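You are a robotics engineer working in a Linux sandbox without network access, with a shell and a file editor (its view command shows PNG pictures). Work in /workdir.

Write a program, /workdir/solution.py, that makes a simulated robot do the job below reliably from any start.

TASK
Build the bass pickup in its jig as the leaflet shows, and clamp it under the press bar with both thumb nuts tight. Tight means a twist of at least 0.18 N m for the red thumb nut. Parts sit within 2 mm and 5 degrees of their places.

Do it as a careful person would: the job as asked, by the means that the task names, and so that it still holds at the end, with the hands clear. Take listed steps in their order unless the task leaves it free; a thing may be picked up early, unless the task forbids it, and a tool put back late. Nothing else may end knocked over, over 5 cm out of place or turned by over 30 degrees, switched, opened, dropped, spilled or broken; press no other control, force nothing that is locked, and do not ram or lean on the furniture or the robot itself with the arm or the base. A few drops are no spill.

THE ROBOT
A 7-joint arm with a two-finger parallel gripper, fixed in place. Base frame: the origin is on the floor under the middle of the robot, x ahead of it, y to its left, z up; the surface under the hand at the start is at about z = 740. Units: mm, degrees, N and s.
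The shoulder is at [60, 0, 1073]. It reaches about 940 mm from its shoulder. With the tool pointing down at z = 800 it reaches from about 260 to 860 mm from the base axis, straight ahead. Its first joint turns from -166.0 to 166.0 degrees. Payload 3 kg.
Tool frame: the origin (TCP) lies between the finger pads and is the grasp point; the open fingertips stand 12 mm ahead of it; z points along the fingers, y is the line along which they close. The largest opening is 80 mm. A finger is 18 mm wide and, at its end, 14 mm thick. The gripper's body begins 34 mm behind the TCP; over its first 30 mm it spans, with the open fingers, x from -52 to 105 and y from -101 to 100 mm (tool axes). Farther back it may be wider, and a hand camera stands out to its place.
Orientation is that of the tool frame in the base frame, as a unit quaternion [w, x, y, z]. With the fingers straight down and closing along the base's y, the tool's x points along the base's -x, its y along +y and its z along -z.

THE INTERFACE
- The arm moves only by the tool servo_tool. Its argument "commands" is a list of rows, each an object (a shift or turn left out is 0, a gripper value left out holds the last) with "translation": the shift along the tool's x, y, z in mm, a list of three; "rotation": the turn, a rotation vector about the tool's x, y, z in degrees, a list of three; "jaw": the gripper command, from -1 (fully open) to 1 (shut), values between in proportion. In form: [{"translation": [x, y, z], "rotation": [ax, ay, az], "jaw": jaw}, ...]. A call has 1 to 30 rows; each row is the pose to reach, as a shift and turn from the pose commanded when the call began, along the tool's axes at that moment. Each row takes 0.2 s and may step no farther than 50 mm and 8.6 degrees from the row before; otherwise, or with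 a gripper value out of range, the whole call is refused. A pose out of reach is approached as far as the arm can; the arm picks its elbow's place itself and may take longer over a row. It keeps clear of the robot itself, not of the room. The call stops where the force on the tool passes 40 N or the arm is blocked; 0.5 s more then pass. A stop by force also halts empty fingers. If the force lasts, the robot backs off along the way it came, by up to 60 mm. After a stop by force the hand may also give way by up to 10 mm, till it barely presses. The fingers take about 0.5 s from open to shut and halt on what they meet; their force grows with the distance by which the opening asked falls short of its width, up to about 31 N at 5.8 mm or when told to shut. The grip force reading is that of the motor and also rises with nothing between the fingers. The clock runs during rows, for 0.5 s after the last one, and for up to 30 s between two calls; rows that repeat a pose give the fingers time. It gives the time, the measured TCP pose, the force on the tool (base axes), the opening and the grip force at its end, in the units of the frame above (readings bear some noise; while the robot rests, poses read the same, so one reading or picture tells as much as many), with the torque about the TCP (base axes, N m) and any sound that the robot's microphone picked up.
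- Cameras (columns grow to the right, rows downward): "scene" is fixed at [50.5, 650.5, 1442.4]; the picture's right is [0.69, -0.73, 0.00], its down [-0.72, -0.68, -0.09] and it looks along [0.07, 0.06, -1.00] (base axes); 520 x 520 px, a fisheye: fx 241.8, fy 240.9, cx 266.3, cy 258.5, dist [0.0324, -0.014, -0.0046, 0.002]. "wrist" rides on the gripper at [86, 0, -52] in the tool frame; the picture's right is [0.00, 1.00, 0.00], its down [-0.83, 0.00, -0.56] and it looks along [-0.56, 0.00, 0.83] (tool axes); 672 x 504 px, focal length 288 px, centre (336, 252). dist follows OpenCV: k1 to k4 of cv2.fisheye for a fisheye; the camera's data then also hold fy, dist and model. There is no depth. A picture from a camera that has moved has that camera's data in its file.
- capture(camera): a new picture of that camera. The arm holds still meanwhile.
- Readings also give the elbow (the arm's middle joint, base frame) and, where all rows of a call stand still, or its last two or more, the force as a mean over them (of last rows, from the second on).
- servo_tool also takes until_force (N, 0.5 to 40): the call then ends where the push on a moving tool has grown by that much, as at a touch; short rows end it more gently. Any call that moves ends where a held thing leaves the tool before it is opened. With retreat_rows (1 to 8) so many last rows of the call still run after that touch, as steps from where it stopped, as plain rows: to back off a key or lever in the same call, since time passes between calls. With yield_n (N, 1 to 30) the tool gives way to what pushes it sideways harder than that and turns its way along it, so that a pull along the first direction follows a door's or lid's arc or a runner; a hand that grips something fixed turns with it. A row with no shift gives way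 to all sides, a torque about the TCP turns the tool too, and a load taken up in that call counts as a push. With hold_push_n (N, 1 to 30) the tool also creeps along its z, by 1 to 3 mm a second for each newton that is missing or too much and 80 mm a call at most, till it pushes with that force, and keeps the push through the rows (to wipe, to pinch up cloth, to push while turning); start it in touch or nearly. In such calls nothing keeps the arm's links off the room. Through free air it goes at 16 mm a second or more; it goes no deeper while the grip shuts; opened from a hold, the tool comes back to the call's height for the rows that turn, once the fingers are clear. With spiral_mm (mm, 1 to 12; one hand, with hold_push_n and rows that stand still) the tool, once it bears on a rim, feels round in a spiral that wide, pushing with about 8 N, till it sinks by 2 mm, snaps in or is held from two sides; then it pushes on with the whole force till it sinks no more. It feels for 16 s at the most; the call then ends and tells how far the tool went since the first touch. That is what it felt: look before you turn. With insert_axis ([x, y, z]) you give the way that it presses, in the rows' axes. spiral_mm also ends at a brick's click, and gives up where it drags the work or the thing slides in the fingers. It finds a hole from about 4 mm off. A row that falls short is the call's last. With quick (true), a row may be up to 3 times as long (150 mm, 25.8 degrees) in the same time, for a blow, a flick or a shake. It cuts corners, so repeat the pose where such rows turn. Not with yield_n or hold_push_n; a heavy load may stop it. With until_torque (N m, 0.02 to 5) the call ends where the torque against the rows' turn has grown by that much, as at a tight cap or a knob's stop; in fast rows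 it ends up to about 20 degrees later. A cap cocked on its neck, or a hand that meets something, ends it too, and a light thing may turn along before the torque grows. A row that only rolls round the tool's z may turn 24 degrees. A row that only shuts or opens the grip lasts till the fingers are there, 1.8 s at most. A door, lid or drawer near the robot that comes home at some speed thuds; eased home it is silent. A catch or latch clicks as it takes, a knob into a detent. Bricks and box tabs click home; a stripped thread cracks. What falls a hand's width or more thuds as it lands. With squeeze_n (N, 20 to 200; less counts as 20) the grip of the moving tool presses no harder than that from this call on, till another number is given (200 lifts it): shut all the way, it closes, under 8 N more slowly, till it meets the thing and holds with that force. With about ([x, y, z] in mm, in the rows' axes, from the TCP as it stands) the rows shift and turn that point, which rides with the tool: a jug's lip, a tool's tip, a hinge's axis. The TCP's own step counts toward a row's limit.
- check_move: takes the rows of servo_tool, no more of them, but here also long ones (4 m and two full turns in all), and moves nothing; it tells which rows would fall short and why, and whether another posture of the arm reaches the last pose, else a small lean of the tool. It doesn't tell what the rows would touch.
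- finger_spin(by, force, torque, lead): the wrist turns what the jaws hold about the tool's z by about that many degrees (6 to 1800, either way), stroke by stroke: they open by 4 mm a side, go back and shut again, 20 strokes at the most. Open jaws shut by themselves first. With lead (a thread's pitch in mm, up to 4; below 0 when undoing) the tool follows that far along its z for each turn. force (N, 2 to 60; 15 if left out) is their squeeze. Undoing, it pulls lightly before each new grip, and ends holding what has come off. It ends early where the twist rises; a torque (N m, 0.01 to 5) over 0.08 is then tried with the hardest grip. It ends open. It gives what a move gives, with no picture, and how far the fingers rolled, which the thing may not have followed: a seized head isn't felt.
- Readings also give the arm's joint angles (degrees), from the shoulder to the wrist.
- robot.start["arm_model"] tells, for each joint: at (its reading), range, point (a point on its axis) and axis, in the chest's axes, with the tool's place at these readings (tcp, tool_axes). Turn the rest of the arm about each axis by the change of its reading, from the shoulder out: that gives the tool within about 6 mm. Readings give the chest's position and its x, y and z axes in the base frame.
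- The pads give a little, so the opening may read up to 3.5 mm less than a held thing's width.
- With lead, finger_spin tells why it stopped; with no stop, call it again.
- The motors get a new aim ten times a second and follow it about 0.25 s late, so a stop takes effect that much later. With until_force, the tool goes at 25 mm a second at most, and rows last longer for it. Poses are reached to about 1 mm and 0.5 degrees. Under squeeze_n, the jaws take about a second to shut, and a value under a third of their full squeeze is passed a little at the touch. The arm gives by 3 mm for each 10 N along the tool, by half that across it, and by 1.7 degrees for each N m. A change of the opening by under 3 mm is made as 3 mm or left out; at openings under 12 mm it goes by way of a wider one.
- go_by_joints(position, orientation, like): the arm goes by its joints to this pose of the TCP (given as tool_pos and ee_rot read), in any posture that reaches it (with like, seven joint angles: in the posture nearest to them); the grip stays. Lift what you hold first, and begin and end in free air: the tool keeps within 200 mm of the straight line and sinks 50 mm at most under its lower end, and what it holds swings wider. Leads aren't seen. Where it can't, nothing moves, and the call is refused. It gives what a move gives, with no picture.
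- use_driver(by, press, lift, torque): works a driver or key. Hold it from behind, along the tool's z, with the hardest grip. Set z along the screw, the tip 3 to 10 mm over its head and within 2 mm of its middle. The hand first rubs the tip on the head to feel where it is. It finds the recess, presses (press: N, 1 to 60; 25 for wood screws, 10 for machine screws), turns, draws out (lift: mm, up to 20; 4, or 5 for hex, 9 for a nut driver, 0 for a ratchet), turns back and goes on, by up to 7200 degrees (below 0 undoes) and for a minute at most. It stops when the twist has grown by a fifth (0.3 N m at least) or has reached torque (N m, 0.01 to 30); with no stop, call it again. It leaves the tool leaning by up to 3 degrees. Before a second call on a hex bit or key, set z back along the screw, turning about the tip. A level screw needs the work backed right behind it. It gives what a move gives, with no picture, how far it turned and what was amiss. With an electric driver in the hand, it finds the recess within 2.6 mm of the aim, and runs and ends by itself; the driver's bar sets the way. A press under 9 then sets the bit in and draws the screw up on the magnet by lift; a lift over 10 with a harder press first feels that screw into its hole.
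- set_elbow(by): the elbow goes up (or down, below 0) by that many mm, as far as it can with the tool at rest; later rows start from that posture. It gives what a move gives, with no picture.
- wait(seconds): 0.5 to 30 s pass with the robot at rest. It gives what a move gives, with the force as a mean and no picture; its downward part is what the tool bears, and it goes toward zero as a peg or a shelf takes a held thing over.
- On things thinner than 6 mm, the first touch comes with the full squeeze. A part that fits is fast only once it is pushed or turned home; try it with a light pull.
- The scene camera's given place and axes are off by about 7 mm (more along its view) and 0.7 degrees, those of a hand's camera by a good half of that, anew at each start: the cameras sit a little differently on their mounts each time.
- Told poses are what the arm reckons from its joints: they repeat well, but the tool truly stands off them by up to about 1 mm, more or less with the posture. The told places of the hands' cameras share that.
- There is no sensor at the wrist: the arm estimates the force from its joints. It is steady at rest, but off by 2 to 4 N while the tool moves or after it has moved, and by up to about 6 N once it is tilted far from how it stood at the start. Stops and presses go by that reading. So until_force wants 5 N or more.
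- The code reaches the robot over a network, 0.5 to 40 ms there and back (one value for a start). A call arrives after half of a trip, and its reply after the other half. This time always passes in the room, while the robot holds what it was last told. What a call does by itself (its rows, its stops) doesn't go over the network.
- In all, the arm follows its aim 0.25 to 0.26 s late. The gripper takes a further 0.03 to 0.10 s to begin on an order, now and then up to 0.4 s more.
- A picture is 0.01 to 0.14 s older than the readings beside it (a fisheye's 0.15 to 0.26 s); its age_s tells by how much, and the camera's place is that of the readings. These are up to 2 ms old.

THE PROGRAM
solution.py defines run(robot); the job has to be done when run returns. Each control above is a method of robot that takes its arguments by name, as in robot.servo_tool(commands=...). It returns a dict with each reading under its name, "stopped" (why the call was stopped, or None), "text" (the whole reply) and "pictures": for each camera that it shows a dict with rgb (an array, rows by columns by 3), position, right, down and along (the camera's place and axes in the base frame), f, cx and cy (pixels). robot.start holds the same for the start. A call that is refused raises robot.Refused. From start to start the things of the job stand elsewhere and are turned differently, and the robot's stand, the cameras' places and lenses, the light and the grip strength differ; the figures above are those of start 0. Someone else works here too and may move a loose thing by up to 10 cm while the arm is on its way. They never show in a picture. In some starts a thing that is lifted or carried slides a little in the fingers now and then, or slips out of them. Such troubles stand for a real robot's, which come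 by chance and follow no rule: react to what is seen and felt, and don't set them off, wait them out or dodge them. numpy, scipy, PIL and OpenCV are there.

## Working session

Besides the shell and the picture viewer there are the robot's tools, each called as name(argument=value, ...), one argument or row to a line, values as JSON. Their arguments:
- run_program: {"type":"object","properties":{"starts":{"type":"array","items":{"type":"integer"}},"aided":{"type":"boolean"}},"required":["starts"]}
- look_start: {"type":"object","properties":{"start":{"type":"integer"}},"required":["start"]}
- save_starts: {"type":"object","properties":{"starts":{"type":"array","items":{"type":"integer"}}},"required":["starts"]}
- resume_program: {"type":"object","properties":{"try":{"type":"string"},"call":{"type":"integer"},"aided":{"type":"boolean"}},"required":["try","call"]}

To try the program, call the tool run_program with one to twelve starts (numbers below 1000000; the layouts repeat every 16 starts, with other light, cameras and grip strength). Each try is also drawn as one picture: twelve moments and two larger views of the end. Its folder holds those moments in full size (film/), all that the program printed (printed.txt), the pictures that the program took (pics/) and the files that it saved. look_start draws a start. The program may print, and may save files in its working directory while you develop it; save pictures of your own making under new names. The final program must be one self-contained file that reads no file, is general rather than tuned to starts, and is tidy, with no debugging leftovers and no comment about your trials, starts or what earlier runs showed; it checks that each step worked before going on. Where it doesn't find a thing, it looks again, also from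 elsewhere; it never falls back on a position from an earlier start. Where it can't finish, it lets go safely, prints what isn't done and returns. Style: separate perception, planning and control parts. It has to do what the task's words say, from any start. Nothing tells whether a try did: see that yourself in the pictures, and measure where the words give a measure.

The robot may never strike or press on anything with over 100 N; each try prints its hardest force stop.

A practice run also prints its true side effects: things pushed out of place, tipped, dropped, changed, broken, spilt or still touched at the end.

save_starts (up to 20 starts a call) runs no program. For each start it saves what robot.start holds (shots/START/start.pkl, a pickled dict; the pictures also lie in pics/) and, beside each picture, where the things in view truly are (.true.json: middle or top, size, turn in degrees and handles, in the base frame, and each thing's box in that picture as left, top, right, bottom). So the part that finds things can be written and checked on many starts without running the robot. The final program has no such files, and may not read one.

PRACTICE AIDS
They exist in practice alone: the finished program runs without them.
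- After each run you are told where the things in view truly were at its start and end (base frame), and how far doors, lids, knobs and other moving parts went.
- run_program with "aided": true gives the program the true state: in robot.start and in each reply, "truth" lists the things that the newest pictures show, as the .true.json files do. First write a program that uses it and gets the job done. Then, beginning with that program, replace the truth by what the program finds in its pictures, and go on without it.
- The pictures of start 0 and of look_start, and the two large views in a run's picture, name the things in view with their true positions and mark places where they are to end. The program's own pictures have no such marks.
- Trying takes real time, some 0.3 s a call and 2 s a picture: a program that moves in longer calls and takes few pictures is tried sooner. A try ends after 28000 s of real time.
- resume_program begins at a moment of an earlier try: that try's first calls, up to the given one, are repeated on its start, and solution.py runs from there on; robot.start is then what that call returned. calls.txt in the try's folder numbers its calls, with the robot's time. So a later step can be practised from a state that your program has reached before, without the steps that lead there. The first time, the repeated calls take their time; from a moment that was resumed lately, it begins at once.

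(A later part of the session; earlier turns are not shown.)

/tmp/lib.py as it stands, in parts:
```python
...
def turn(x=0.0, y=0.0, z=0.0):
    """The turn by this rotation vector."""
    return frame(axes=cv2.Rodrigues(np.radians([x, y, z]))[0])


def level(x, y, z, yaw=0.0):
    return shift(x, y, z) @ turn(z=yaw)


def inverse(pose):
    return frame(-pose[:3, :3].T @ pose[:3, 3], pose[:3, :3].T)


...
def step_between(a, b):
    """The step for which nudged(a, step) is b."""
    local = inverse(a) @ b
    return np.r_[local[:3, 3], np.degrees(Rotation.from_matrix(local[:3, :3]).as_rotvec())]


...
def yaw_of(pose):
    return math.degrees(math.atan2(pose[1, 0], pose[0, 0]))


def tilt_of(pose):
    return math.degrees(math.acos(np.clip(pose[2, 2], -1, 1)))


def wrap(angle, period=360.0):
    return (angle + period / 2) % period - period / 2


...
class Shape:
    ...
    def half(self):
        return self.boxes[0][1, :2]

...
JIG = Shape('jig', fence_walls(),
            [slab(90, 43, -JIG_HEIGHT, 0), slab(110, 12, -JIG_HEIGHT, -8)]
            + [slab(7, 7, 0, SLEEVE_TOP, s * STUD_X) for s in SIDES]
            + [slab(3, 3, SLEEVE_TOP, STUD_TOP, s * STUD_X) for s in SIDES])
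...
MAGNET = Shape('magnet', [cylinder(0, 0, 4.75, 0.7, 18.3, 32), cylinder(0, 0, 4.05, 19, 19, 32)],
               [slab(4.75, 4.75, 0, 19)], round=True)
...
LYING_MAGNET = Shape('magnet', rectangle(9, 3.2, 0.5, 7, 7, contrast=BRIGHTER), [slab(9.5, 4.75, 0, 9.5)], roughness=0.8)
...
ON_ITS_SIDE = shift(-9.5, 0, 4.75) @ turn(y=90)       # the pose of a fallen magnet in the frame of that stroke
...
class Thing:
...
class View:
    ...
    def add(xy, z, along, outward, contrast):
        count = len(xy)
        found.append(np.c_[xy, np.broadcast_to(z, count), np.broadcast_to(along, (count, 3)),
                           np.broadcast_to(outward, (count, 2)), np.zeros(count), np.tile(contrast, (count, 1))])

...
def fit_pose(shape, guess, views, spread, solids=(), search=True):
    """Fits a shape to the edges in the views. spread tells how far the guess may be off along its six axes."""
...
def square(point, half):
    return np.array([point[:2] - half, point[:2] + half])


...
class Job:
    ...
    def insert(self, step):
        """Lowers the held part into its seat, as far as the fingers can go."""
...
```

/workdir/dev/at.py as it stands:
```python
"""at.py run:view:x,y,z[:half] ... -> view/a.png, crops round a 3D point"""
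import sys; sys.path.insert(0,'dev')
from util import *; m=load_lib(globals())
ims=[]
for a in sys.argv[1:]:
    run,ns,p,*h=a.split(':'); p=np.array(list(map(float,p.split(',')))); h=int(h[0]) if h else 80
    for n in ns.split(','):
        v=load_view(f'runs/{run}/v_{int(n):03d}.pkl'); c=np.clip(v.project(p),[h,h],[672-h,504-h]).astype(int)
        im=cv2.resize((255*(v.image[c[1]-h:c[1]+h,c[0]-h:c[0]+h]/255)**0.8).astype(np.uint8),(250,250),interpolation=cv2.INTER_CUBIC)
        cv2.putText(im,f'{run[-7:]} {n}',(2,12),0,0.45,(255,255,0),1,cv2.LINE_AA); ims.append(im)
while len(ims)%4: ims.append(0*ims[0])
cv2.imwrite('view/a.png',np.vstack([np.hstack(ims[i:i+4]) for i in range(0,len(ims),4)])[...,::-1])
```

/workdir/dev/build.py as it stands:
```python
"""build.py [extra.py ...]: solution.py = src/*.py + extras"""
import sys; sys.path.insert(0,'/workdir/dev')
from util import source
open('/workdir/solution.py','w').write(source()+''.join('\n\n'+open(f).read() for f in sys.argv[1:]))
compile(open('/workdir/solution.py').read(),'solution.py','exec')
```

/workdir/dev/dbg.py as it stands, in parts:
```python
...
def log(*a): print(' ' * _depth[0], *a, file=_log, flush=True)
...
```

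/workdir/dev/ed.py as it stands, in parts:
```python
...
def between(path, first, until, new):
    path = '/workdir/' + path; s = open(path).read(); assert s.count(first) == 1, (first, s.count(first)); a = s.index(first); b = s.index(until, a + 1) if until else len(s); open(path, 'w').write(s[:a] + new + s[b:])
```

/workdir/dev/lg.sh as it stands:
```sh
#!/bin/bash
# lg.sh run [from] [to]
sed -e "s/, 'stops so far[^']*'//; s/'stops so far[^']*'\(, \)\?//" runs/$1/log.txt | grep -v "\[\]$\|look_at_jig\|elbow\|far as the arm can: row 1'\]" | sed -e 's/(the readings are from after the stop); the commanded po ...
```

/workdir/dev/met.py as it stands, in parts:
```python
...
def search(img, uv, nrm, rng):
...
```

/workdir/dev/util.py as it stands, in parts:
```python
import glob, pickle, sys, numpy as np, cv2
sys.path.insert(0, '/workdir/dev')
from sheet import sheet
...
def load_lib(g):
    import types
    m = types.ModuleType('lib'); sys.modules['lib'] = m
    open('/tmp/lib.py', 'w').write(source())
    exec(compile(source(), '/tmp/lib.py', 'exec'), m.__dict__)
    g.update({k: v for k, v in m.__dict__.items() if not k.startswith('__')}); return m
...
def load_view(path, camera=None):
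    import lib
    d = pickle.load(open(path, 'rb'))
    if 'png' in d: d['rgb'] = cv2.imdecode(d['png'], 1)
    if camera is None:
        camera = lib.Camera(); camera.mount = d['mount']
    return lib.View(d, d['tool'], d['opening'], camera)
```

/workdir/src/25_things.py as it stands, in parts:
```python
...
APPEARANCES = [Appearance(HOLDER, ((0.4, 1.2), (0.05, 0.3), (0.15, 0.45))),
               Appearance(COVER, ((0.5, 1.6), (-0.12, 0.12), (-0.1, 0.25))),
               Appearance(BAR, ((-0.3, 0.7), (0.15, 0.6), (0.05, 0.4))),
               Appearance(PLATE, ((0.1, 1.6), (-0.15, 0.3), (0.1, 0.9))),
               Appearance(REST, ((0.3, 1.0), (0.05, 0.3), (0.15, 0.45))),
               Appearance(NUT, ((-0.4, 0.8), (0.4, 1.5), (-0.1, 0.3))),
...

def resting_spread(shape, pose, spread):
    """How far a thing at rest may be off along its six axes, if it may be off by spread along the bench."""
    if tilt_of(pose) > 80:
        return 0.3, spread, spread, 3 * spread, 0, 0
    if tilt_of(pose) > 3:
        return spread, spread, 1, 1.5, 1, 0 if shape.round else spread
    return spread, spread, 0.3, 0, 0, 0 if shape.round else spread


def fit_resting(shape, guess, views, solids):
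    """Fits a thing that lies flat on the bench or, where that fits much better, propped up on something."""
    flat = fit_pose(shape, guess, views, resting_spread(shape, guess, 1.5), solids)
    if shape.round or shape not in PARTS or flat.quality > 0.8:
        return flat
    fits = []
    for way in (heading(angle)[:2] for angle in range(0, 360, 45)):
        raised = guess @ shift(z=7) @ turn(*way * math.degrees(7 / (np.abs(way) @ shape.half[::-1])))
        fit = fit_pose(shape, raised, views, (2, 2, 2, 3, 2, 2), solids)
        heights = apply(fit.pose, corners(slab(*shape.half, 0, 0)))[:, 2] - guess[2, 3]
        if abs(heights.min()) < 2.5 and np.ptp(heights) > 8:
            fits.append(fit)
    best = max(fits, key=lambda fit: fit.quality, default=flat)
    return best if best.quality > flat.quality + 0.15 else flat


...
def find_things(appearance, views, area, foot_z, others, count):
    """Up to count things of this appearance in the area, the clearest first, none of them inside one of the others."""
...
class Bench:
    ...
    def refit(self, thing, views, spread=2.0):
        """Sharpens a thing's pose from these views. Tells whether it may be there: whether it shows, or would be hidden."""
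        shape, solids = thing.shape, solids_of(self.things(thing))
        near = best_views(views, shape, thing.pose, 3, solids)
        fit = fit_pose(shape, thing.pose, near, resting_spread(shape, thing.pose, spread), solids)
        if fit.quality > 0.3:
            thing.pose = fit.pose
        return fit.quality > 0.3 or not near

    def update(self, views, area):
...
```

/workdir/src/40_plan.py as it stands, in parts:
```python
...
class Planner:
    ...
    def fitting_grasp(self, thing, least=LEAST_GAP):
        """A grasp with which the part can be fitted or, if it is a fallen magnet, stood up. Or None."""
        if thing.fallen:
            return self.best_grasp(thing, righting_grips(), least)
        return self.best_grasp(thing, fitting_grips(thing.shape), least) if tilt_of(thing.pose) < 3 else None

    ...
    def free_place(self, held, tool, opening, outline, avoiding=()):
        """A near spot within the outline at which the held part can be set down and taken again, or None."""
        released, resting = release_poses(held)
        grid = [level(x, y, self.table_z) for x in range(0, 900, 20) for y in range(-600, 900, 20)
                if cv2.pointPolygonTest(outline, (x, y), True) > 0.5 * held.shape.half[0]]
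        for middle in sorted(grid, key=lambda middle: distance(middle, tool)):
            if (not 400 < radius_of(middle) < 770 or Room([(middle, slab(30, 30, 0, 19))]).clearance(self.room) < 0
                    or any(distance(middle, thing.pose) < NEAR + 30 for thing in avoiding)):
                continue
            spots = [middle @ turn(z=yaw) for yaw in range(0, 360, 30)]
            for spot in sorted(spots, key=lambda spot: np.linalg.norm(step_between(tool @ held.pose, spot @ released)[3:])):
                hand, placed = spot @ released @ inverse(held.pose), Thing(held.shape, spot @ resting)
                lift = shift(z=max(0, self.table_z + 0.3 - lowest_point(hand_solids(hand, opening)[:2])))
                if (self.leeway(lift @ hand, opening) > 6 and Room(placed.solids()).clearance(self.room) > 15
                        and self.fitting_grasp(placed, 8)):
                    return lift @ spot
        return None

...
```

```bash
cd /workdir; for r in 5 17 6; do echo == $r; W=220 dev/lg.sh 021_start$r | tac | sed '/DROP/q' | tac | grep -v "^lower\|^\*\|^lined\|^aside\|^recover\|^fit(" | head -32; done
```

```text
== 5
DROP cover [548.4 510.2 832.9] jig frame [73.3 -3.6 76.8]
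!! Setback('practice drop of the cover')
look_around([565.2 491.9 833. ]) #523 -> [2]
seen_in_place(cover) #531
fit look_at_seat v169 cover q0.25 s0.39 [-0.  -0.4 -0.   0.4  0.1 -0. ]
STRAY cover [165, 166, 167, 168] None 3s
search_bench(cover) #533
look_around([597.7 455.8 756.1]) #575 -> [2]
STRAY cover [187, 188, 189, 190] None 3s
look_around([731.4 271.9 740.2]) #584 -> [2]
STRAY cover [191, 192, 193, 194] None 3s
look_around([411.7 556.5 740. ]) #593 -> [2]
STRAY cover [195, 196, 197, 198] None 3s
look_around([597.7 455.8 756.1]) #641 -> [2]
STRAY cover [216, 217, 218, 219] None 3s
look_around([731.8 271.9 740.3]) #650 -> [2]
STRAY cover [220, 221, 222, 223] None 3s
look_around([411.6 556.8 740. ]) #659 -> [2]
STRAY cover [224, 225, 226, 227] None 2s
!! Stuck('no cover is to be found')
withdraw() #668
== 17
DROP cover [645.9 221.4 833.1] jig frame [21.4 -1.  76.8]
!! Setback('practice drop of the cover')
look_around([644.9 200.  833.7]) #662 -> [2]
seen_in_place(cover) #670
fit look_at_seat v222 cover q0.21 s0.24 [-0.6 -0.4 -5.5  0.3 -1.2 -0.7]
STRAY cover [218, 219, 220, 221] None 3s
search_bench(cover) #672
look_around([644.9 200.  756.3]) #714 -> [2]
STRAY cover [240, 241, 242, 243] None 3s
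look_around([609.8 -25.4 740.3]) #723 -> [2]
STRAY cover [244, 245, 246, 247] None 3s
look_around([584.8 399.8 740.1]) #732 -> [2]
STRAY cover [248, 249, 250, 251] None 3s
look_around([644.9 200.  756.3]) #779 -> [2]
STRAY cover [269, 270, 271, 272] None 3s
look_around([609.5 -24.2 739.9]) #788 -> [2]
STRAY cover [273, 274, 275, 276] None 2s
look_around([584.7 400.2 739.8]) #797 -> [2]
STRAY cover [277, 278, 279, 280] None 3s
!! Stuck('no cover is to be found')
withdraw() #806
== 6
DROP thumb nut [744.9 307.5 819.1] jig frame [-42.8 -50.1  62.8]
!! Setback('practice drop of the thumb nut')
look_around([735.4 330.1 820.9]) #638 -> [2]
take(thumb nut@[755.1 273.6 740.1]/y-0/t0, G[ 0.  -0.  16.5] y180 t0 o40) #646
fit refit v197 thumb nut q0.48 s1.00 [-2.3  0.8  0.1  0.  -0.  -0. ]
fit refit v198 thumb nut q0.47 s1.00 [-0.4  0.4 -0.   0.   0.   0. ]
fit fit_hold v199 thumb nut q0.48 s0.85 [-0.4 -0.4 -0.   0.3 -0.6 -0. ] -> True
insert(thumb nut) #656
fit fit_hold v200 thumb nut q0.48 s0.85 [-0.1 -0.3 -0.   0.2 -0.2 -0. ]
fit fit_hold v201 thumb nut q0.48 s0.85 [-0.  -0.1  0.   0.1 -0.1  0. ]
feel_for_hole() #668
screw_on(thumb nut) #669
spin(0.25) #669
fit look_at_seat v202 thumb nut q0.00 s0.00 [0. 0. 0. 0. 0. 0.]
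seen_in_place(thumb nut) #672
fit look_at_seat v203 thumb nut q0.21 s1.00 [-0.1  0.  -1.9 -0.  -0.   0. ]
!! Setback('the thumb nut is not seen in its place')
look_around([695.  418.  839.8]) #676 -> [2]
take(thumb nut@[642.8 358.2 739.9]/y-0/t0, G[-3.   0.  16.5] y180 t0 o40) #684
!! IndexError('list index out of range')
Traceback (most recent call last):
File "solution.py", line 1880, in run
try: _run(robot)
~~~~^^^^^^^
File "solution.py", line 1797, in run
job.carry_out()
~~~~~~~~~~~~~^^
File "solution.py", line 1777, in carry_out
self.persist(self.fit, step)
~~~~~~~~~~~~^^^^^^^^^^^^^^^^
File "solution.py", line 1768, in persist
return action(*arguments)
```

```bash
cd /workdir; export OMP_NUM_THREADS=1; python3 dev/at.py 021_start6:197,198,199:755,273,748:50 021_start6:200,201,203:695,418,790:70 021_start6:204,205:642,358,748:40 021_start5:165,166:455,482,748:90 021_start17:218,219:647,299,775:100; W=220 dev/lg.sh 021_start6 | sed -n '/insert(thumb nut) #656/,/#672/p' | cut -c1-200
```

```text
insert(thumb nut) #656
fit fit_hold v200 thumb nut q0.48 s0.85 [-0.1 -0.3 -0.   0.2 -0.2 -0. ]
lined [0.2 0.2 0.3] [-0.   0.   0.3 -0.2  0.3]
lower(10.6) #661
* t1000 [693.8 418.2 817.5] F [-1.3 -0.1 -0.8] o 25.5 ["stopped in row 8: touch"] -> 6.9
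aside [ 0.   0.4  0.3 -0.2  0.3]
lower(5.4) #662
* t1002 [693.6 418.2 817.3] F [-1.7 -0.6 -1.1] o 25.5 ["stopped in row 5: touch"] -> 5.2
aside [ 0.   0.6  0.3 -0.2  0.3]
fit fit_hold v201 thumb nut q0.48 s0.85 [-0.  -0.1  0.   0.1 -0.1  0. ]
lined [-0.3 -1.1 -0.2] [ 0.  -0.1  0.2 -0.3 -0.2]
lower(10.0) #666
* t1006 [693.5 418.3 817.1] F [-1.5 -1.4 -0.5] o 25.3 ["stopped in row 6: touch"] -> 6.7
aside [ 0.   0.4  0.2 -0.3 -0.2]
lower(5.2) #667
* t1007 [693.4 418.4 817. ] F [-0.1 -2.4 -1.1] o 25.3 ["stopped in row 5: touch"] -> 5.1
aside [-0.1  0.5  0.2 -0.3 -0.2]
feel_for_hole() #668
* t1013 [699.7 414.6 810.7] F [-1.   0.1 -0.9] o 15.4 ['stopped in row 2: it sank and bears again, or is held from two sides; the commanded pose is now the measured one']
screw_on(thumb nut) #669
spin(0.25) #669
* t1032 [694.7 417.9 808.9] F [-1.1 -1.2 -2.5] o 5.3 ['fingers rolled: 170.0', 'strokes: 2', 'stopped: the grip shut on nothing'] -> True
fit look_at_seat v202 thumb nut q0.00 s0.00 [0. 0. 0. 0. 0. 0.]
seen_in_place(thumb nut) #672
```

View /workdir/view/a.png

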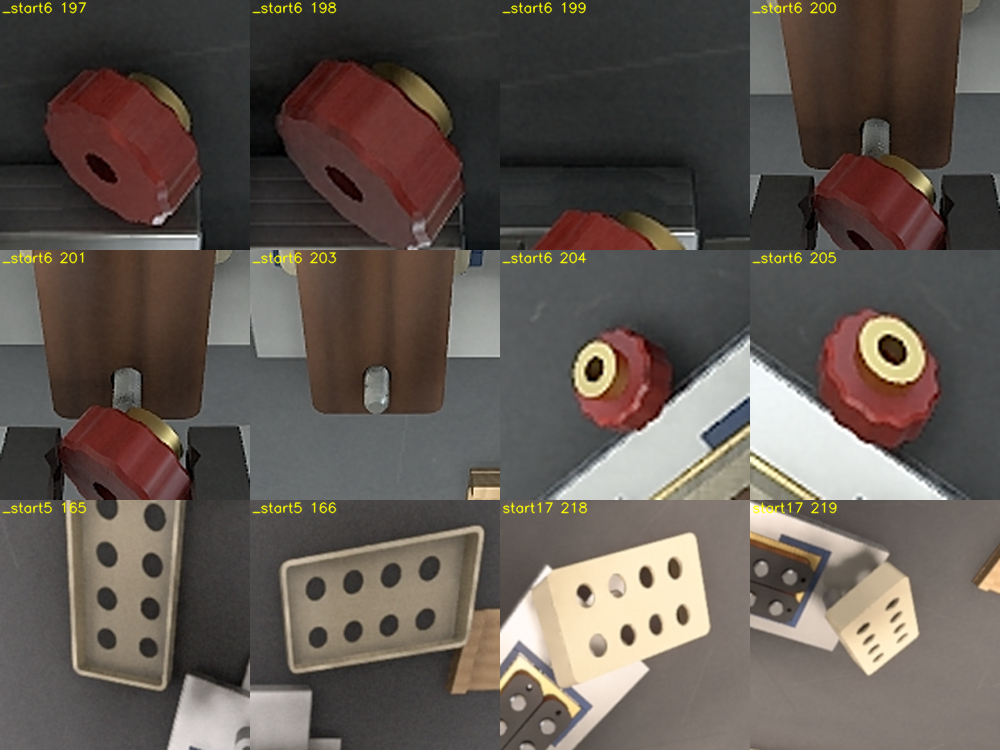

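```bash
cd /workdir; cat > dev/slips.py <<'E'
import glob,re,collections
takes=collections.Counter(); rows=[]
for f in sorted(glob.glob('runs/*/log.txt')):
    last=None;n=0;out=[];phase=''
    for l in open(f):
        m=re.match(r'\s*take\((.*?)_?@',l)
        if m: last=m.group(1);phase='lift'
        if re.match(r'\s*(insert|set_down)\(',l): phase=l.strip()[:3]
        if re.match(r'\s*-> True',l) and phase=='lift' and last: takes[last]+=1;n+=1;phase='up'
        if 'left the tool' in l and l.strip().startswith('*'):
            m=re.search(r't(\d+) \[([^\]]*)\].*?row (\d+)',l); out.append(f'{last[:4]}/{phase}/n{n}/t{m.group(1)}/z{float(m.group(2).split()[2]):.0f}')
    if out: print(f[5:-8],n,' '.join(out))
print(takes)
E
python3 dev/slips.py
```

```text
015_start30 8 base/lift/n0/t121/z784
018_start39 18 magn/lift/n6/t237/z792
018_start44 19 coil/lift/n1/t162/z782 magn/ins/n12/t394/z838
019_start64 16 base/ins/n1/t160/z830 magn/ins/n8/t322/z838 magn/ins/n11/t398/z837
019_start65 19 magn/ins/n11/t345/z809
019_start92 25 coil/lift/n5/t237/z789 magn/ins/n12/t391/z839 magn/set/n16/t499/z790 magn/set/n18/t559/z787
020_start1 19 base/ins/n5/t312/z782
020_start11 26 coil/up/n3/t198/z836 magn/ins/n11/t402/z839
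020_start15 25 magn/set/n16/t567/z782
020_start2 29 magn/ins/n10/t349/z808
020_start3 5 base/lift/n0/t122/z782 coil/ins/n3/t240/z807
021_start1 42 magn/ins/n16/t566/z838
021_start10 24 base/up/n1/t189/z828
021_start11 52 base/lift/n0/t152/z782 magn/set/n38/t1566/z762 magn/set/n45/t1857/z802 pres/up/n49/t1961/z831
021_start2 101 coil/lift/n6/t255/z790 magn/lift/n13/t475/z792 magn/set/n18/t678/z782
021_start3 23 coil/lift/n3/t184/z790
021_start5 23 magn/ins/n7/t260/z809
Counter({'magnet': 793, 'thumb nut': 191, 'coil': 187, 'baseplate': 86, 'cover': 74, 'press bar': 64})
```

```bash
cd /workdir; export OMP_NUM_THREADS=1; python3 - <<'E'
import sys; sys.path.insert(0,'/workdir/dev'); from ed import *
between('src/25_things.py', 'def resting_spread', 'def fit_resting', '''def resting_spread(shape, pose, spread):
    """How far a thing at rest may be off along its six axes, if it may be off by spread along the bench."""
    if tilt_of(pose) > 80:
        return 0.3, spread, spread, 3 * spread, 0, 0
    spin = 0 if shape.round else spread * max(1, 43 / shape.half[0])
    return (spread, spread, 1, 1.5, 1, spin) if tilt_of(pose) > 3 else (spread, spread, 0.3, 0, 0, spin)


''')
sub('src/25_things.py', '''        if fit.quality > 0.3:
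            thing.pose = fit.pose
        return fit.quality > 0.3 or not near
''', '''        shows = fit.quality > (0.17 if thing.fallen else 0.3)       # a magnet's dark end blends with the bench
        if shows:
            thing.pose = fit.pose
        return shows or not near
''')
sub('src/40_plan.py', '''                hand, placed = spot @ released @ inverse(held.pose), Thing(held.shape, spot @ resting)
''', '''                hand, placed = spot @ released @ inverse(held.pose), Thing(held.shape, spot @ resting)
                rolled = [Thing(held.shape, spot @ turn(z=angle) @ resting) for angle in (-15, 15) if placed.fallen]
''')
sub('src/40_plan.py', '''                        and self.fitting_grasp(placed, 8)):''', '''                        and all(self.fitting_grasp(thing, 8) for thing in [placed] + rolled)):''')
E
cat > dev/t36.py <<'E'
"""lying magnets: look_around estimate against the close fit"""
import sys,re; sys.path.insert(0,'dev')
from util import *; m=load_lib(globals())
np.set_printoptions(precision=1,suppress=True,linewidth=200)
app=[a for a in APPEARANCES if a.outline is LYING_MAGNET][0]
far=Thing(JIG,level(0,-700,756)); k=0
for f in sorted(glob.glob('runs/02[01]_*/log.txt')):
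    run=f[:-8]; seen=set()
    for l in open(f):
        mm=re.search(r"update \[(\d+), (\d+)\] new: \['magnet_@\[([^\]]*)\]/y(-?\d+)",l)
        if not mm or int(mm.group(2))-int(mm.group(1))>4: continue
        p=np.array(mm.group(3).split(),float)
        if p[2]>742 or tuple(p[:2]//30) in seen: continue
        seen.add(tuple(p[:2]//30))
        a,b=int(mm.group(1)),int(mm.group(2)); vs=[load_view(f'{run}/v_{n:03d}.pkl') for n in range(a,b+1)]
        t=find_things(app,vs,square(p,12),p[2],[far],1)
        if not t: print(run,'none'); continue
        c=t[0].pose@inverse(ON_ITS_SIDE)
        close=[v for v in (load_view(f'{run}/v_{n:03d}.pkl') for n in range(b+1,b+3) if glob.glob(f'{run}/v_{n:03d}.pkl')) if math.dist(v.tool[:2,3],p[:2])<25 and v.tool[2,3]<790]
        if len(close)<2: continue
        fit=fit_pose(MAGNET,t[0].pose,close,resting_spread(MAGNET,t[0].pose,2.0)); d=fit.pose@inverse(ON_ITS_SIDE)
        qs=[round(fit_pose(MAGNET,t[0].pose,[v],resting_spread(MAGNET,t[0].pose,2.0)).quality,2) for v in close]
        print(run[5:],'old yaw',round(wrap(int(mm.group(4))-yaw_of(d),180)),'new',step_between(d,c)[[0,1,5]],qs)
E
python3 dev/t36.py
```

```text
021_start1 old yaw -8 new [-0.3 -0.5 -4.4] [0.63, 0.48]
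021_start1 old yaw -8 new [-0.6 -1.1 -4.9] [0.56, 0.51]
021_start1 old yaw 8 new [-0.2  0.1  4.4] [0.67, 0.55]
021_start11 old yaw 8 new [-0.2 -1.7  3.2] [0.57, 0.52]
021_start11 old yaw -2 new [-0.2 -1.6 -0.8] [0.58, 0.6]
021_start11 old yaw 2 new [-0.6 -0.5  0.8] [0.72, 0.65]
021_start11 old yaw 2 new [0.2 0.7 0.7] [0.47, 0.59]
021_start15 old yaw 9 new [-0.2  1.6  3.7] [0.64, 0.45]
021_start15 old yaw -4 new [-0.2  1.1 -3.2] [0.41, 0.34]
021_start17 old yaw 7 new [-0.3  0.9  1.7] [0.51, 0.44]
021_start17 old yaw 2 new [ 0.  -1.   0.2] [0.54, 0.68]
021_start2 old yaw 1 new [-0.   0.5 -1.2] [0.49, 0.31]
021_start3 old yaw -2 new [ 0.   0.9 -2.8] [0.64, 0.58]
021_start5 old yaw 4 new [ 0.2 -1.4  1.4] [0.66, 0.43]
021_start5 old yaw -1 new [-0.5 -1.2 -1.6] [0.47, 0.49]
021_start6 old yaw 1 new [0.4 0.9 0.5] [0.56, 0.68]
021_start6 old yaw -1 new [ 0.7  0.7 -0.4] [0.75, 0.58]
021_start6 old yaw -7 new [ 0.1  0.1 -8.5] [0.52, 0.62]
021_start8 old yaw -6 new [ 0.1 -2.1 -4. ] [0.63, 0.51]
```

```bash
cd /workdir; python3 dev/build.py dev/dbg.py; rm -rf runs/00[0-9]_*/pics runs/01[0-7]_*/pics 2>/dev/null; df -h . | tail -1
```

```text
/dev/vda        252G  9.2G   72G  12% /
```

run_program(
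  starts=[100,101,102,103,104,105,106,107,108,109,110,111],
)

```text
start 100: the program ran to its end; ended at 966 s after 506 calls; force stops 0; side effects: none; picture: runs/022_start100/film.png
truly, at the start (base frame, mm): brass baseplate middle [498.0, 496.0, 746.0], turned -141.0 degrees; wound coil middle [753.0, 505.0, 747.0], turned -37.0 degrees; wound coil middle [548.0, 358.0, 747.0], turned 39.0 degrees; rod magnet middle [616.0, 273.0, 749.0], turned -154.0 degrees; rod magnet middle [785.0, 293.0, 749.0], turned 82.0 degrees; rod magnet middle [608.0, -11.0, 749.0], turned -98.0 degrees; rod magnet middle [614.0, 220.0, 749.0], turned -113.0 degrees; rod magnet middle [729.0, 218.0, 749.0], turned 114.0 degrees; rod magnet middle [542.0, 261.0, 749.0], turned -29.0 degrees; rod magnet middle [574.0, 162.0, 749.0], turned -127.0 degrees; rod magnet middle [804.0, 371.0, 749.0], turned 171.0 degrees; pickup cover shell middle [546.0, 683.0, 748.0], turned 172.0 degrees; press bar middle [780.0, 149.0, 746.0], turned -87.0 degrees; red thumb nut middle [510.0, 71.0, 747.0], turned -108.0 degrees; magnet holder middle [660.0, 125.0, 748.0], turned -90.0 degrees
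truly, at the end (base frame, mm): brass baseplate middle [695.0, 350.0, 762.0], turned -90.0 degrees; pickup cover shell middle [695.0, 350.0, 767.0], turned 90.0 degrees; press bar middle [695.0, 350.0, 784.0], turned -90.0 degrees; red thumb nut middle [695.0, 418.0, 798.0], turned -124.0 degrees; red thumb nut middle [695.0, 282.0, 798.0], turned -83.0 degrees; magnet holder middle [660.0, 125.0, 748.0], turned -90.0 degrees; pickup leaflet middle [942.0, 399.0, 873.0], turned -85.0 degrees; plate rest middle [635.0, 550.0, 745.0], turned -90.0 degrees
A thumb nut is tight at about 0.39 N m.
A thumb nut is tight at about 0.34 N m.
The pickup is built and clamped.
real time 1051 s, 506 calls, 117 pictures

start 101: the program ran to its end; ended at 1721 s after 1240 calls; force stops 0; side effects: none; picture: runs/022_start101/film.png
truly, at the start (base frame, mm): brass baseplate middle [437.0, 684.0, 746.0], turned -18.0 degrees; wound coil middle [437.0, 379.0, 747.0], turned -41.0 degrees; wound coil middle [333.0, 480.0, 747.0], turned -16.0 degrees; rod magnet middle [686.0, 488.0, 749.0], turned -16.0 degrees; rod magnet middle [717.0, 522.0, 749.0], turned 19.0 degrees; rod magnet middle [521.0, 426.0, 749.0], turned -37.0 degrees; rod magnet middle [819.0, 78.0, 749.0], turned -24.0 degrees; rod magnet middle [736.0, 406.0, 749.0], turned 18.0 degrees; rod magnet middle [731.0, 132.0, 749.0], turned -127.0 degrees; pickup cover shell middle [233.0, 692.0, 748.0], turned -162.0 degrees; press bar middle [493.0, 210.0, 746.0], turned 145.0 degrees; red thumb nut middle [867.0, 216.0, 747.0], turned -125.0 degrees; red thumb nut middle [788.0, 316.0, 747.0], turned -32.0 degrees
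truly, at the end (base frame, mm): pickup cover shell middle [598.0, 457.0, 767.0], turned 135.0 degrees; press bar middle [598.0, 456.0, 784.0], turned 135.0 degrees; red thumb nut middle [646.0, 408.0, 798.0], turned -101.0 degrees; red thumb nut middle [549.0, 504.0, 798.0], turned 16.0 degrees; magnet holder middle [732.0, 272.0, 748.0], turned -45.0 degrees; pickup leaflet middle [765.0, 668.0, 873.0], turned -48.0 degrees; plate rest middle [414.0, 555.0, 745.0], turned -45.0 degrees
A thumb nut is tight at about 0.25 N m.
Trying again: the thumb nut takes a twist of only 0.17 N m.
A thumb nut is tight at about 0.24 N m.
The pickup is built and clamped.
real time 2014 s, 1240 calls, 112 pictures

start 102: the program ran to its end; ended at 1184 s after 712 calls; force stops 0; side effects: none; picture: runs/022_start102/film.png
truly, at the start (base frame, mm): brass baseplate middle [509.0, 302.0, 746.0], turned -169.0 degrees; wound coil middle [553.0, 393.0, 747.0], turned 143.0 degrees; wound coil middle [798.0, 406.0, 747.0], turned 68.0 degrees; rod magnet middle [660.0, -9.0, 749.0], turned 86.0 degrees; rod magnet middle [730.0, -86.0, 749.0], turned 83.0 degrees; rod magnet middle [787.0, 200.0, 749.0], turned -29.0 degrees; rod magnet middle [797.0, 106.0, 749.0], turned -124.0 degrees; rod magnet middle [614.0, 289.0, 749.0], turned -129.0 degrees; rod magnet middle [793.0, 274.0, 749.0], turned 168.0 degrees; rod magnet middle [794.0, 332.0, 749.0], turned 164.0 degrees; rod magnet middle [598.0, 85.0, 749.0], turned 124.0 degrees; press bar middle [530.0, 115.0, 746.0], turned -62.0 degrees; red thumb nut middle [753.0, -34.0, 747.0], turned -11.0 degrees; red thumb nut middle [788.0, 50.0, 747.0], turned 70.0 degrees
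truly, at the end (base frame, mm): brass baseplate middle [695.0, 350.0, 762.0], turned 90.0 degrees; pickup cover shell middle [696.0, 350.0, 767.0], turned -90.0 degrees; press bar middle [695.0, 350.0, 784.0], turned -90.0 degrees; red thumb nut middle [695.0, 282.0, 798.0], turned -19.0 degrees; red thumb nut middle [695.0, 418.0, 798.0], turned 98.0 degrees; magnet holder middle [660.0, 125.0, 748.0], turned -90.0 degrees; pickup leaflet middle [956.0, 303.0, 873.0], turned -96.0 degrees; plate rest middle [635.0, 550.0, 745.0], turned -90.0 degrees
Trying again: a move fell short (stopped in row 7: the held thing left the tool; the commanded pose is now the measured one).
A thumb nut is tight at about 0.30 N m.
A thumb nut is tight at about 0.38 N m.
The pickup is built and clamped.
real time 1294 s, 712 calls, 121 pictures

start 103: the program ran to its end; ended at 919 s after 447 calls; force stops 0; side effects: none; picture: runs/022_start103/film.png
truly, at the start (base frame, mm): brass baseplate middle [71.0, 747.0, 746.0], turned 139.0 degrees; wound coil middle [547.0, 649.0, 747.0], turned 94.0 degrees; wound coil middle [351.0, 507.0, 747.0], turned 88.0 degrees; rod magnet middle [340.0, 680.0, 749.0], turned -163.0 degrees; rod magnet middle [629.0, 592.0, 749.0], turned -20.0 degrees; rod magnet middle [492.0, 389.0, 749.0], turned 176.0 degrees; rod magnet middle [651.0, 328.0, 749.0], turned -164.0 degrees; rod magnet middle [619.0, 632.0, 749.0], turned 24.0 degrees; rod magnet middle [429.0, 429.0, 749.0], turned -168.0 degrees; rod magnet middle [467.0, 404.0, 749.0], turned 64.0 degrees; rod magnet middle [650.0, 271.0, 749.0], turned 158.0 degrees; pickup cover shell middle [199.0, 657.0, 748.0], turned 122.0 degrees; press bar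 middle [718.0, 490.0, 746.0], turned -50.0 degrees; red thumb nut middle [541.0, 296.0, 747.0], turned -13.0 degrees; red thumb nut middle [748.0, 333.0, 747.0], turned 89.0 degrees; magnet holder middle [590.0, 414.0, 748.0], turned -45.0 degrees
truly, at the end (base frame, mm): brass baseplate middle [456.0, 598.0, 762.0], turned 135.0 degrees; pickup cover shell middle [457.0, 598.0, 767.0], turned 135.0 degrees; press bar middle [456.0, 598.0, 784.0], turned -45.0 degrees; red thumb nut middle [408.0, 646.0, 798.0], turned -16.0 degrees; red thumb nut middle [504.0, 549.0, 798.0], turned 106.0 degrees; magnet holder middle [590.0, 414.0, 748.0], turned -45.0 degrees; pickup leaflet middle [642.0, 796.0, 873.0], turned -47.0 degrees; plate rest middle [272.0, 696.0, 745.0], turned -45.0 degrees
A thumb nut is tight at about 0.29 N m.
A thumb nut is tight at about 0.42 N m.
The pickup is built and clamped.
real time 956 s, 447 calls, 117 pictures

start 104: the program ran to its end; ended at 860 s after 417 calls; force stops 0; side effects: none; picture: runs/022_start104/film.png
truly, at the start (base frame, mm): brass baseplate middle [492.0, 285.0, 746.0], turned 14.0 degrees; wound coil middle [745.0, 399.0, 747.0], turned 98.0 degrees; wound coil middle [512.0, 464.0, 747.0], turned 152.0 degrees; rod magnet middle [526.0, 135.0, 749.0], turned 28.0 degrees; rod magnet middle [723.0, 251.0, 749.0], turned 98.0 degrees; rod magnet middle [517.0, -50.0, 749.0], turned 178.0 degrees; rod magnet middle [678.0, -35.0, 749.0], turned 158.0 degrees; rod magnet middle [603.0, -17.0, 749.0], turned -65.0 degrees; rod magnet middle [498.0, 370.0, 749.0], turned -165.0 degrees; rod magnet middle [511.0, 19.0, 749.0], turned 109.0 degrees; rod magnet middle [725.0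, 189.0, 749.0], turned 41.0 degrees; pickup cover shell middle [466.0, 564.0, 748.0], turned 31.0 degrees; press bar middle [790.0, -79.0, 746.0], turned 87.0 degrees; red thumb nut middle [584.0, 235.0, 747.0], turned 124.0 degrees; red thumb nut middle [475.0, 113.0, 747.0], turned -9.0 degrees; magnet holder middle [610.0, 125.0, 748.0], turned -90.0 degrees
truly, at the end (base frame, mm): brass baseplate middle [645.0, 350.0, 762.0], turned 90.0 degrees; pickup cover shell middle [645.0, 350.0, 767.0], turned -90.0 degrees; press bar middle [645.0, 350.0, 784.0], turned 90.0 degrees; red thumb nut middle [645.0, 418.0, 798.0], turned 127.0 degrees; red thumb nut middle [645.0, 282.0, 798.0], turned -39.0 degrees; magnet holder middle [610.0, 125.0, 748.0], turned -90.0 degrees; pickup leaflet middle [898.0, 417.0, 873.0], turned -85.0 degrees; plate rest middle [585.0, 550.0, 745.0], turned -90.0 degrees
A thumb nut is tight at about 0.33 N m.
A thumb nut is tight at about 0.36 N m.
The pickup is built and clamped.
real time 923 s, 417 calls, 109 pictures

start 105: the program ran to its end; ended at 887 s after 425 calls; force stops 0; side effects: none; picture: runs/022_start105/film.png
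truly, at the start (base frame, mm): brass baseplate middle [599.0, 457.0, 753.0], turned -125.0 degrees; wound coil middle [751.0, 540.0, 747.0], turned 88.0 degrees; wound coil middle [452.0, 469.0, 747.0], turned -24.0 degrees; rod magnet middle [579.0, -40.0, 749.0], turned -50.0 degrees; rod magnet middle [469.0, 61.0, 749.0], turned 159.0 degrees; rod magnet middle [718.0, 209.0, 749.0], turned 142.0 degrees; rod magnet middle [514.0, 10.0, 749.0], turned 155.0 degrees; rod magnet middle [510.0, 168.0, 749.0], turned -160.0 degrees; rod magnet middle [743.0, 359.0, 749.0], turned 81.0 degrees; rod magnet middle [735.0, 63.0, 749.0], turned 131.0 degrees; rod magnet middle [550.0, 292.0, 749.0], turned -175.0 degrees; pickup cover shell middle [639.0, 633.0, 748.0], turned -49.0 degrees; press bar middle [789.0, -5.0, 746.0], turned 167.0 degrees; red thumb nut middle [518.0, 236.0, 747.0], turned -84.0 degrees; red thumb nut middle [709.0, -91.0, 747.0], turned -141.0 degrees; magnet holder middle [610.0, 75.0, 748.0], turned -90.0 degrees
truly, at the end (base frame, mm): brass baseplate middle [645.0, 300.0, 762.0], turned 90.0 degrees; pickup cover shell middle [645.0, 300.0, 767.0], turned -90.0 degrees; press bar middle [645.0, 300.0, 784.0], turned -90.0 degrees; red thumb nut middle [645.0, 368.0, 798.0], turned -141.0 degrees; red thumb nut middle [645.0, 232.0, 798.0], turned -122.0 degrees; magnet holder middle [610.0, 75.0, 748.0], turned -90.0 degrees; pickup leaflet middle [902.0, 362.0, 873.0], turned -95.0 degrees; plate rest middle [585.0, 518.0, 745.0], turned -87.0 degrees
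A thumb nut is tight at about 0.42 N m.
A thumb nut is tight at about 0.28 N m.
The pickup is built and clamped.
real time 972 s, 425 calls, 113 pictures

start 106: the program ran to its end; ended at 1023 s after 548 calls; force stops 0; side effects: none; picture: runs/022_start106/film.png
truly, at the start (base frame, mm): brass baseplate middle [714.0, 426.0, 746.0], turned -30.0 degrees; wound coil middle [697.0, 304.0, 747.0], turned -173.0 degrees; wound coil middle [732.0, 234.0, 747.0], turned -38.0 degrees; rod magnet middle [741.0, -103.0, 749.0], turned 27.0 degrees; rod magnet middle [633.0, -243.0, 749.0], turned 23.0 degrees; rod magnet middle [559.0, 138.0, 749.0], turned -42.0 degrees; rod magnet middle [674.0, -44.0, 749.0], turned 55.0 degrees; rod magnet middle [830.0, -164.0, 749.0], turned 77.0 degrees; rod magnet middle [472.0, 178.0, 749.0], turned -48.0 degrees; rod magnet middle [544.0, 24.0, 749.0], turned 139.0 degrees; rod magnet middle [406.0, -103.0, 749.0], turned 67.0 degrees; pickup cover shell middle [569.0, 434.0, 748.0], turned -143.0 degrees; press bar middle [810.0, -241.0, 746.0], turned -9.0 degrees; red thumb nut middle [446.0, -282.0, 747.0], turned 177.0 degrees; red thumb nut middle [750.0, 10.0, 747.0], turned -13.0 degrees
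truly, at the end (base frame, mm): brass baseplate middle [645.0, 100.0, 762.0], turned -90.0 degrees; pickup cover shell middle [646.0, 101.0, 767.0], turned -90.0 degrees; press bar middle [645.0, 101.0, 784.0], turned 90.0 degrees; red thumb nut middle [645.0, 32.0, 798.0], turned -141.0 degrees; red thumb nut middle [645.0, 168.0, 798.0], turned 72.0 degrees; magnet holder middle [610.0, -125.0, 748.0], turned -90.0 degrees; pickup leaflet middle [887.0, 84.0, 873.0], turned -91.0 degrees; plate rest middle [585.0, 300.0, 745.0], turned -90.0 degrees
Trying again: a move fell short (stopped in row 5: the held thing left the tool; the commanded pose is now the measured one).
Trying again: the magnet is no longer where it was.
Trying again: the magnet is no longer where it was.
Trying again: the magnet is no longer where it was.
A thumb nut is tight at about 0.27 N m.
A thumb nut is tight at about 0.29 N m.
The pickup is built and clamped.
real time 1045 s, 548 calls, 148 pictures

start 107: the program ran to its end; ended at 863 s after 430 calls; force stops 0; side effects: none; picture: runs/022_start107/film.png
truly, at the start (base frame, mm): brass baseplate middle [763.0, 479.0, 746.0], turned -60.0 degrees; wound coil middle [733.0, 246.0, 747.0], turned -36.0 degrees; rod magnet middle [814.0, -208.0, 749.0], turned 163.0 degrees; rod magnet middle [680.0, -186.0, 749.0], turned -65.0 degrees; rod magnet middle [541.0, -16.0, 749.0], turned 38.0 degrees; rod magnet middle [615.0, -125.0, 749.0], turned 64.0 degrees; rod magnet middle [747.0, 0.0, 749.0], turned -67.0 degrees; rod magnet middle [697.0, 109.0, 749.0], turned 111.0 degrees; rod magnet middle [466.0, -102.0, 749.0], turned 98.0 degrees; rod magnet middle [733.0, 124.0, 749.0], turned 37.0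 degrees; pickup cover shell middle [525.0, 229.0, 748.0], turned 124.0 degrees; press bar middle [701.0, 5.0, 746.0], turned -92.0 degrees; red thumb nut middle [442.0, 174.0, 747.0], turned 8.0 degrees; red thumb nut middle [426.0, -24.0, 747.0], turned 143.0 degrees
truly, at the end (base frame, mm): brass baseplate middle [645.0, 200.0, 762.0], turned -90.0 degrees; pickup cover shell middle [645.0, 200.0, 767.0], turned 90.0 degrees; press bar middle [645.0, 199.0, 784.0], turned -90.0 degrees; red thumb nut middle [645.0, 268.0, 798.0], turned -12.0 degrees; red thumb nut middle [645.0, 132.0, 798.0], turned 147.0 degrees; magnet holder middle [610.0, -25.0, 748.0], turned -90.0 degrees; pickup leaflet middle [895.0, 140.0, 873.0], turned -89.0 degrees; plate rest middle [585.0, 400.0, 745.0], turned -90.0 degrees
A thumb nut is tight at about 0.33 N m.
A thumb nut is tight at about 0.27 N m.
The pickup is built and clamped.
real time 955 s, 430 calls, 109 pictures

start 108: the program ran to its end; ended at 951 s after 451 calls; force stops 0; side effects: none; picture: runs/022_start108/film.png
truly, at the start (base frame, mm): brass baseplate middle [570.0, 386.0, 754.0], turned -180.0 degrees; wound coil middle [549.0, 217.0, 747.0], turned -75.0 degrees; wound coil middle [747.0, 521.0, 747.0], turned 47.0 degrees; rod magnet middle [723.0, 248.0, 749.0], turned -52.0 degrees; rod magnet middle [563.0, 285.0, 749.0], turned -78.0 degrees; rod magnet middle [689.0, 78.0, 749.0], turned -162.0 degrees; rod magnet middle [698.0, -172.0, 749.0], turned -172.0 degrees; rod magnet middle [732.0, 294.0, 749.0], turned 33.0 degrees; rod magnet middle [673.0, -116.0, 749.0], turned -20.0 degrees; rod magnet middle [765.0, 273.0, 749.0], turned 32.0 degrees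; rod magnet middle [420.0, -43.0, 749.0], turned -28.0 degrees; pickup cover shell middle [501.0, 592.0, 748.0], turned 41.0 degrees; press bar middle [747.0, 91.0, 746.0], turned -93.0 degrees; red thumb nut middle [530.0, 136.0, 747.0], turned -40.0 degrees; red thumb nut middle [455.0, 142.0, 747.0], turned 117.0 degrees
truly, at the end (base frame, mm): brass baseplate middle [645.0, 200.0, 762.0], turned -90.0 degrees; pickup cover shell middle [644.0, 200.0, 767.0], turned 90.0 degrees; press bar middle [645.0, 200.0, 784.0], turned -90.0 degrees; red thumb nut middle [645.0, 268.0, 798.0], turned -15.0 degrees; red thumb nut middle [645.0, 132.0, 798.0], turned 97.0 degrees; magnet holder middle [610.0, -25.0, 748.0], turned -90.0 degrees; pickup leaflet middle [887.0, 244.0, 873.0], turned -90.0 degrees; plate rest middle [597.0, 431.0, 745.0], turned -96.0 degrees
A thumb nut is tight at about 0.31 N m.
A thumb nut is tight at about 0.35 N m.
The pickup is built and clamped.
real time 1007 s, 451 calls, 120 pictures

start 109: the program ran to its end; ended at 1180 s after 650 calls; force stops 0; side effects: none; picture: runs/022_start109/film.png
truly, at the start (base frame, mm): brass baseplate middle [411.0, 568.0, 746.0], turned 79.0 degrees; wound coil middle [718.0, 407.0, 747.0], turned -89.0 degrees; wound coil middle [514.0, 429.0, 747.0], turned 172.0 degrees; rod magnet middle [443.0, 147.0, 749.0], turned -145.0 degrees; rod magnet middle [445.0, 212.0, 749.0], turned -53.0 degrees; rod magnet middle [752.0, 59.0, 749.0], turned 171.0 degrees; rod magnet middle [499.0, 114.0, 749.0], turned -109.0 degrees; rod magnet middle [754.0, 176.0, 749.0], turned 121.0 degrees; rod magnet middle [515.0, 164.0, 749.0], turned 169.0 degrees; rod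 magnet middle [643.0, -42.0, 749.0], turned 3.0 degrees; pickup cover shell middle [678.0, 556.0, 748.0], turned -157.0 degrees; press bar middle [700.0, 178.0, 746.0], turned -83.0 degrees; red thumb nut middle [708.0, 312.0, 747.0], turned -179.0 degrees; red thumb nut middle [676.0, 35.0, 747.0], turned -58.0 degrees
truly, at the end (base frame, mm): brass baseplate middle [645.0, 400.0, 762.0], turned 90.0 degrees; pickup cover shell middle [645.0, 400.0, 767.0], turned 90.0 degrees; press bar middle [645.0, 400.0, 784.0], turned -90.0 degrees; red thumb nut middle [645.0, 468.0, 798.0], turned 96.0 degrees; red thumb nut middle [645.0, 332.0, 798.0], turned -73.0 degrees; magnet holder middle [610.0, 175.0, 748.0], turned -90.0 degrees; pickup leaflet middle [895.0, 272.0, 873.0], turned -84.0 degrees; plate rest middle [585.0, 600.0, 745.0], turned -90.0 degrees
Trying again: the baseplate is no longer where it was.
A thumb nut is tight at about 0.30 N m.
A thumb nut is tight at about 0.46 N m.
The pickup is built and clamped.
real time 1268 s, 650 calls, 123 pictures

start 110: the program ran to its end; ended at 908 s after 446 calls; force stops 0; side effects: none; picture: runs/022_start110/film.png
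truly, at the start (base frame, mm): brass baseplate middle [266.0, 463.0, 752.0], turned -117.0 degrees; wound coil middle [393.0, 680.0, 747.0], turned -38.0 degrees; wound coil middle [410.0, 447.0, 747.0], turned 27.0 degrees; rod magnet middle [499.0, 647.0, 749.0], turned 105.0 degrees; rod magnet middle [421.0, 531.0, 749.0], turned 173.0 degrees; rod magnet middle [724.0, 373.0, 749.0], turned -51.0 degrees; rod magnet middle [729.0, 266.0, 749.0], turned -24.0 degrees; rod magnet middle [759.0, 422.0, 749.0], turned 173.0 degrees; rod magnet middle [797.0, 313.0, 749.0], turned 131.0 degrees; rod magnet middle [444.0, 415.0, 749.0], turned 78.0 degrees; pickup cover shell middle [277.0, 771.0, 748.0], turned 114.0 degrees; press bar middle [577.0, 271.0, 746.0], turned -27.0 degrees; red thumb nut middle [520.0, 399.0, 747.0], turned -38.0 degrees; red thumb nut middle [856.0, 389.0, 747.0], turned -5.0 degrees; plate rest middle [264.0, 530.0, 745.0], turned -13.0 degrees
truly, at the end (base frame, mm): brass baseplate middle [527.0, 527.0, 762.0], turned -45.0 degrees; pickup cover shell middle [527.0, 527.0, 767.0], turned 135.0 degrees; press bar middle [527.0, 527.0, 784.0], turned -45.0 degrees; red thumb nut middle [479.0, 575.0, 798.0], turned -26.0 degrees; red thumb nut middle [575.0, 479.0, 798.0], turned 125.0 degrees; magnet holder middle [661.0, 343.0, 748.0], turned -45.0 degrees; pickup leaflet middle [700.0, 722.0, 873.0], turned -50.0 degrees; plate rest middle [264.0, 531.0, 745.0], turned -13.0 degrees
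A thumb nut is tight at about 0.34 N m.
A thumb nut is tight at about 0.29 N m.
The pickup is built and clamped.
real time 978 s, 446 calls, 115 pictures

start 111: the program ran to its end; ended at 1135 s after 708 calls; force stops 0; side effects: none; picture: runs/022_start111/film.png
truly, at the start (base frame, mm): brass baseplate middle [500.0, 82.0, 746.0], turned -37.0 degrees; wound coil middle [491.0, 240.0, 747.0], turned 93.0 degrees; wound coil middle [678.0, 427.0, 747.0], turned -67.0 degrees; rod magnet middle [715.0, 277.0, 749.0], turned -130.0 degrees; rod magnet middle [722.0, -194.0, 749.0], turned -17.0 degrees; rod magnet middle [637.0, -143.0, 749.0], turned -160.0 degrees; rod magnet middle [552.0, -230.0, 749.0], turned 125.0 degrees; rod magnet middle [588.0, 310.0, 749.0], turned -134.0 degrees; rod magnet middle [733.0, -114.0, 749.0], turned 21.0 degrees; rod magnet middle [797.0, 255.0, 749.0], turned -14.0 degrees; rod magnet middle [708.0, 33.0, 749.0], turned -129.0 degrees; pickup cover shell middle [470.0, 484.0, 748.0], turned -147.0 degrees; press bar middle [832.0, -116.0, 746.0], turned -93.0 degrees; red thumb nut middle [708.0, 87.0, 747.0], turned 46.0 degrees; red thumb nut middle [756.0, -74.0, 747.0], turned 41.0 degrees; magnet holder middle [610.0, -25.0, 748.0], turned -90.0 degrees
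truly, at the end (base frame, mm): brass baseplate middle [645.0, 200.0, 762.0], turned -90.0 degrees; pickup cover shell middle [646.0, 200.0, 767.0], turned -90.0 degrees; press bar middle [646.0, 200.0, 784.0], turned -90.0 degrees; red thumb nut middle [645.0, 132.0, 798.0], turned 41.0 degrees; magnet holder middle [610.0, -25.0, 748.0], turned -90.0 degrees; pickup leaflet middle [922.0, 213.0, 873.0], turned -88.0 degrees; plate rest middle [585.0, 400.0, 745.0], turned -90.0 degrees
A thumb nut is tight at about 0.33 N m.
A thumb nut is tight at about 0.26 N m.
The pickup is built and clamped.
real time 1313 s, 708 calls, 104 pictures
```

```bash
cd /workdir; W=200 dev/lg.sh 022_start101 | sed -n '/insert(thumb nut)/,$p' | grep -v "^lined\|^aside\|fit_hold\|refit\|^lower" | head -60; echo; W=200 dev/lg.sh 022_start106 | grep "take(magnet_\|update\|!!\|left the\|STRAY" | tail -n +2 | head -20
```

```text
insert(thumb nut) #300
* t443 [549.9 503.4 813.2] F [-0.4  0.1 -0.6] o 25.2 ["stopped in row 10: touch"] -> 2.2
screw_on(thumb nut) #306
spin(0.25) #306
* t501 [549.6 503.  811.1] F [ 0.1  0.6 -0.2] o 40.0 ['fingers rolled: 1110.0', 'strokes: 7'] -> False
spin(0.25) #307
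* t575 [550.1 504.1 807.7] F [-1.3  0.5  0.1] o 38.8 ['fingers rolled: 1032.0', 'strokes: 8', 'twist'] -> True
fit look_at_seat v97 thumb nut q0.81 s1.00 [ 0.   0.1 -0.4 -0.   0.   0. ]
seen_in_place(thumb nut) #310
fit look_at_seat v98 thumb nut q0.78 s1.00 [ 0.   0.1 -0.1 -0.  -0.   0. ] -> [549.4 503.6 790.2]
fit(thumb nut) #312
take(thumb nut@[867.2 215.6 739.7]/y0/t0, G[-1.  -1.8 16.9] y60 t20 o40) #313
set_down() #321
* t597 [799.2 158.  757.5] F [-1.   0.1  2.2] o 25.2 ["stopped in row 12: touch"] -> 3.3
take(thumb nut@[800.  160.  739.8]/y60/t0, G[-0.  -0.  16.5] y15 t0 o40) #325
insert(thumb nut) #334
* t616 [646.1 407.1 812.8] F [-1.4  1.   1. ] o 24.8 ["stopped in row 9: touch"] -> 2.4
screw_on(thumb nut) #338
spin(0.25) #338
* t678 [645.8 407.1 809.6] F [-1.2  0.1 -0.2] o 38.8 ['fingers rolled: 1120.0', 'strokes: 7'] -> False
spin(0.25) #339
* t753 [645.  407.6 806.9] F [-0.8  0.3  0. ] o 38.8 ['fingers rolled: 1032.0', 'strokes: 8', 'twist'] -> True
fit look_at_seat v106 thumb nut q0.79 s1.00 [-0.  -0.2 -0.2  0.   0.  -0. ]
seen_in_place(thumb nut) #342
fit look_at_seat v107 thumb nut q0.83 s1.00 [-0.1 -0.1 -0.3  0.  -0.  -0. ] -> [645.8 407.6 790. ]
tighten(thumb nut@[549.4 503.6 790.2]/y135/t0) #344
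tighten(thumb nut@[645.8 407.6 790. ]/y135/t0) #638
!! Setback('the thumb nut takes a twist of only 0.17 N m')
recover() #933
look_around([645.5 407.7 805.8]) #935 -> [2]
tighten(thumb nut@[645.8 407.6 790. ]/y135/t0) #943
withdraw() #1237

!! Setback('a move fell short (stopped in row 5: the held thing left the tool; the commanded pose is now the measured one)')
!! Setback('the magnet is no longer where it was')
!! Setback('the magnet is no longer where it was')
!! Setback('the magnet is no longer where it was')
```

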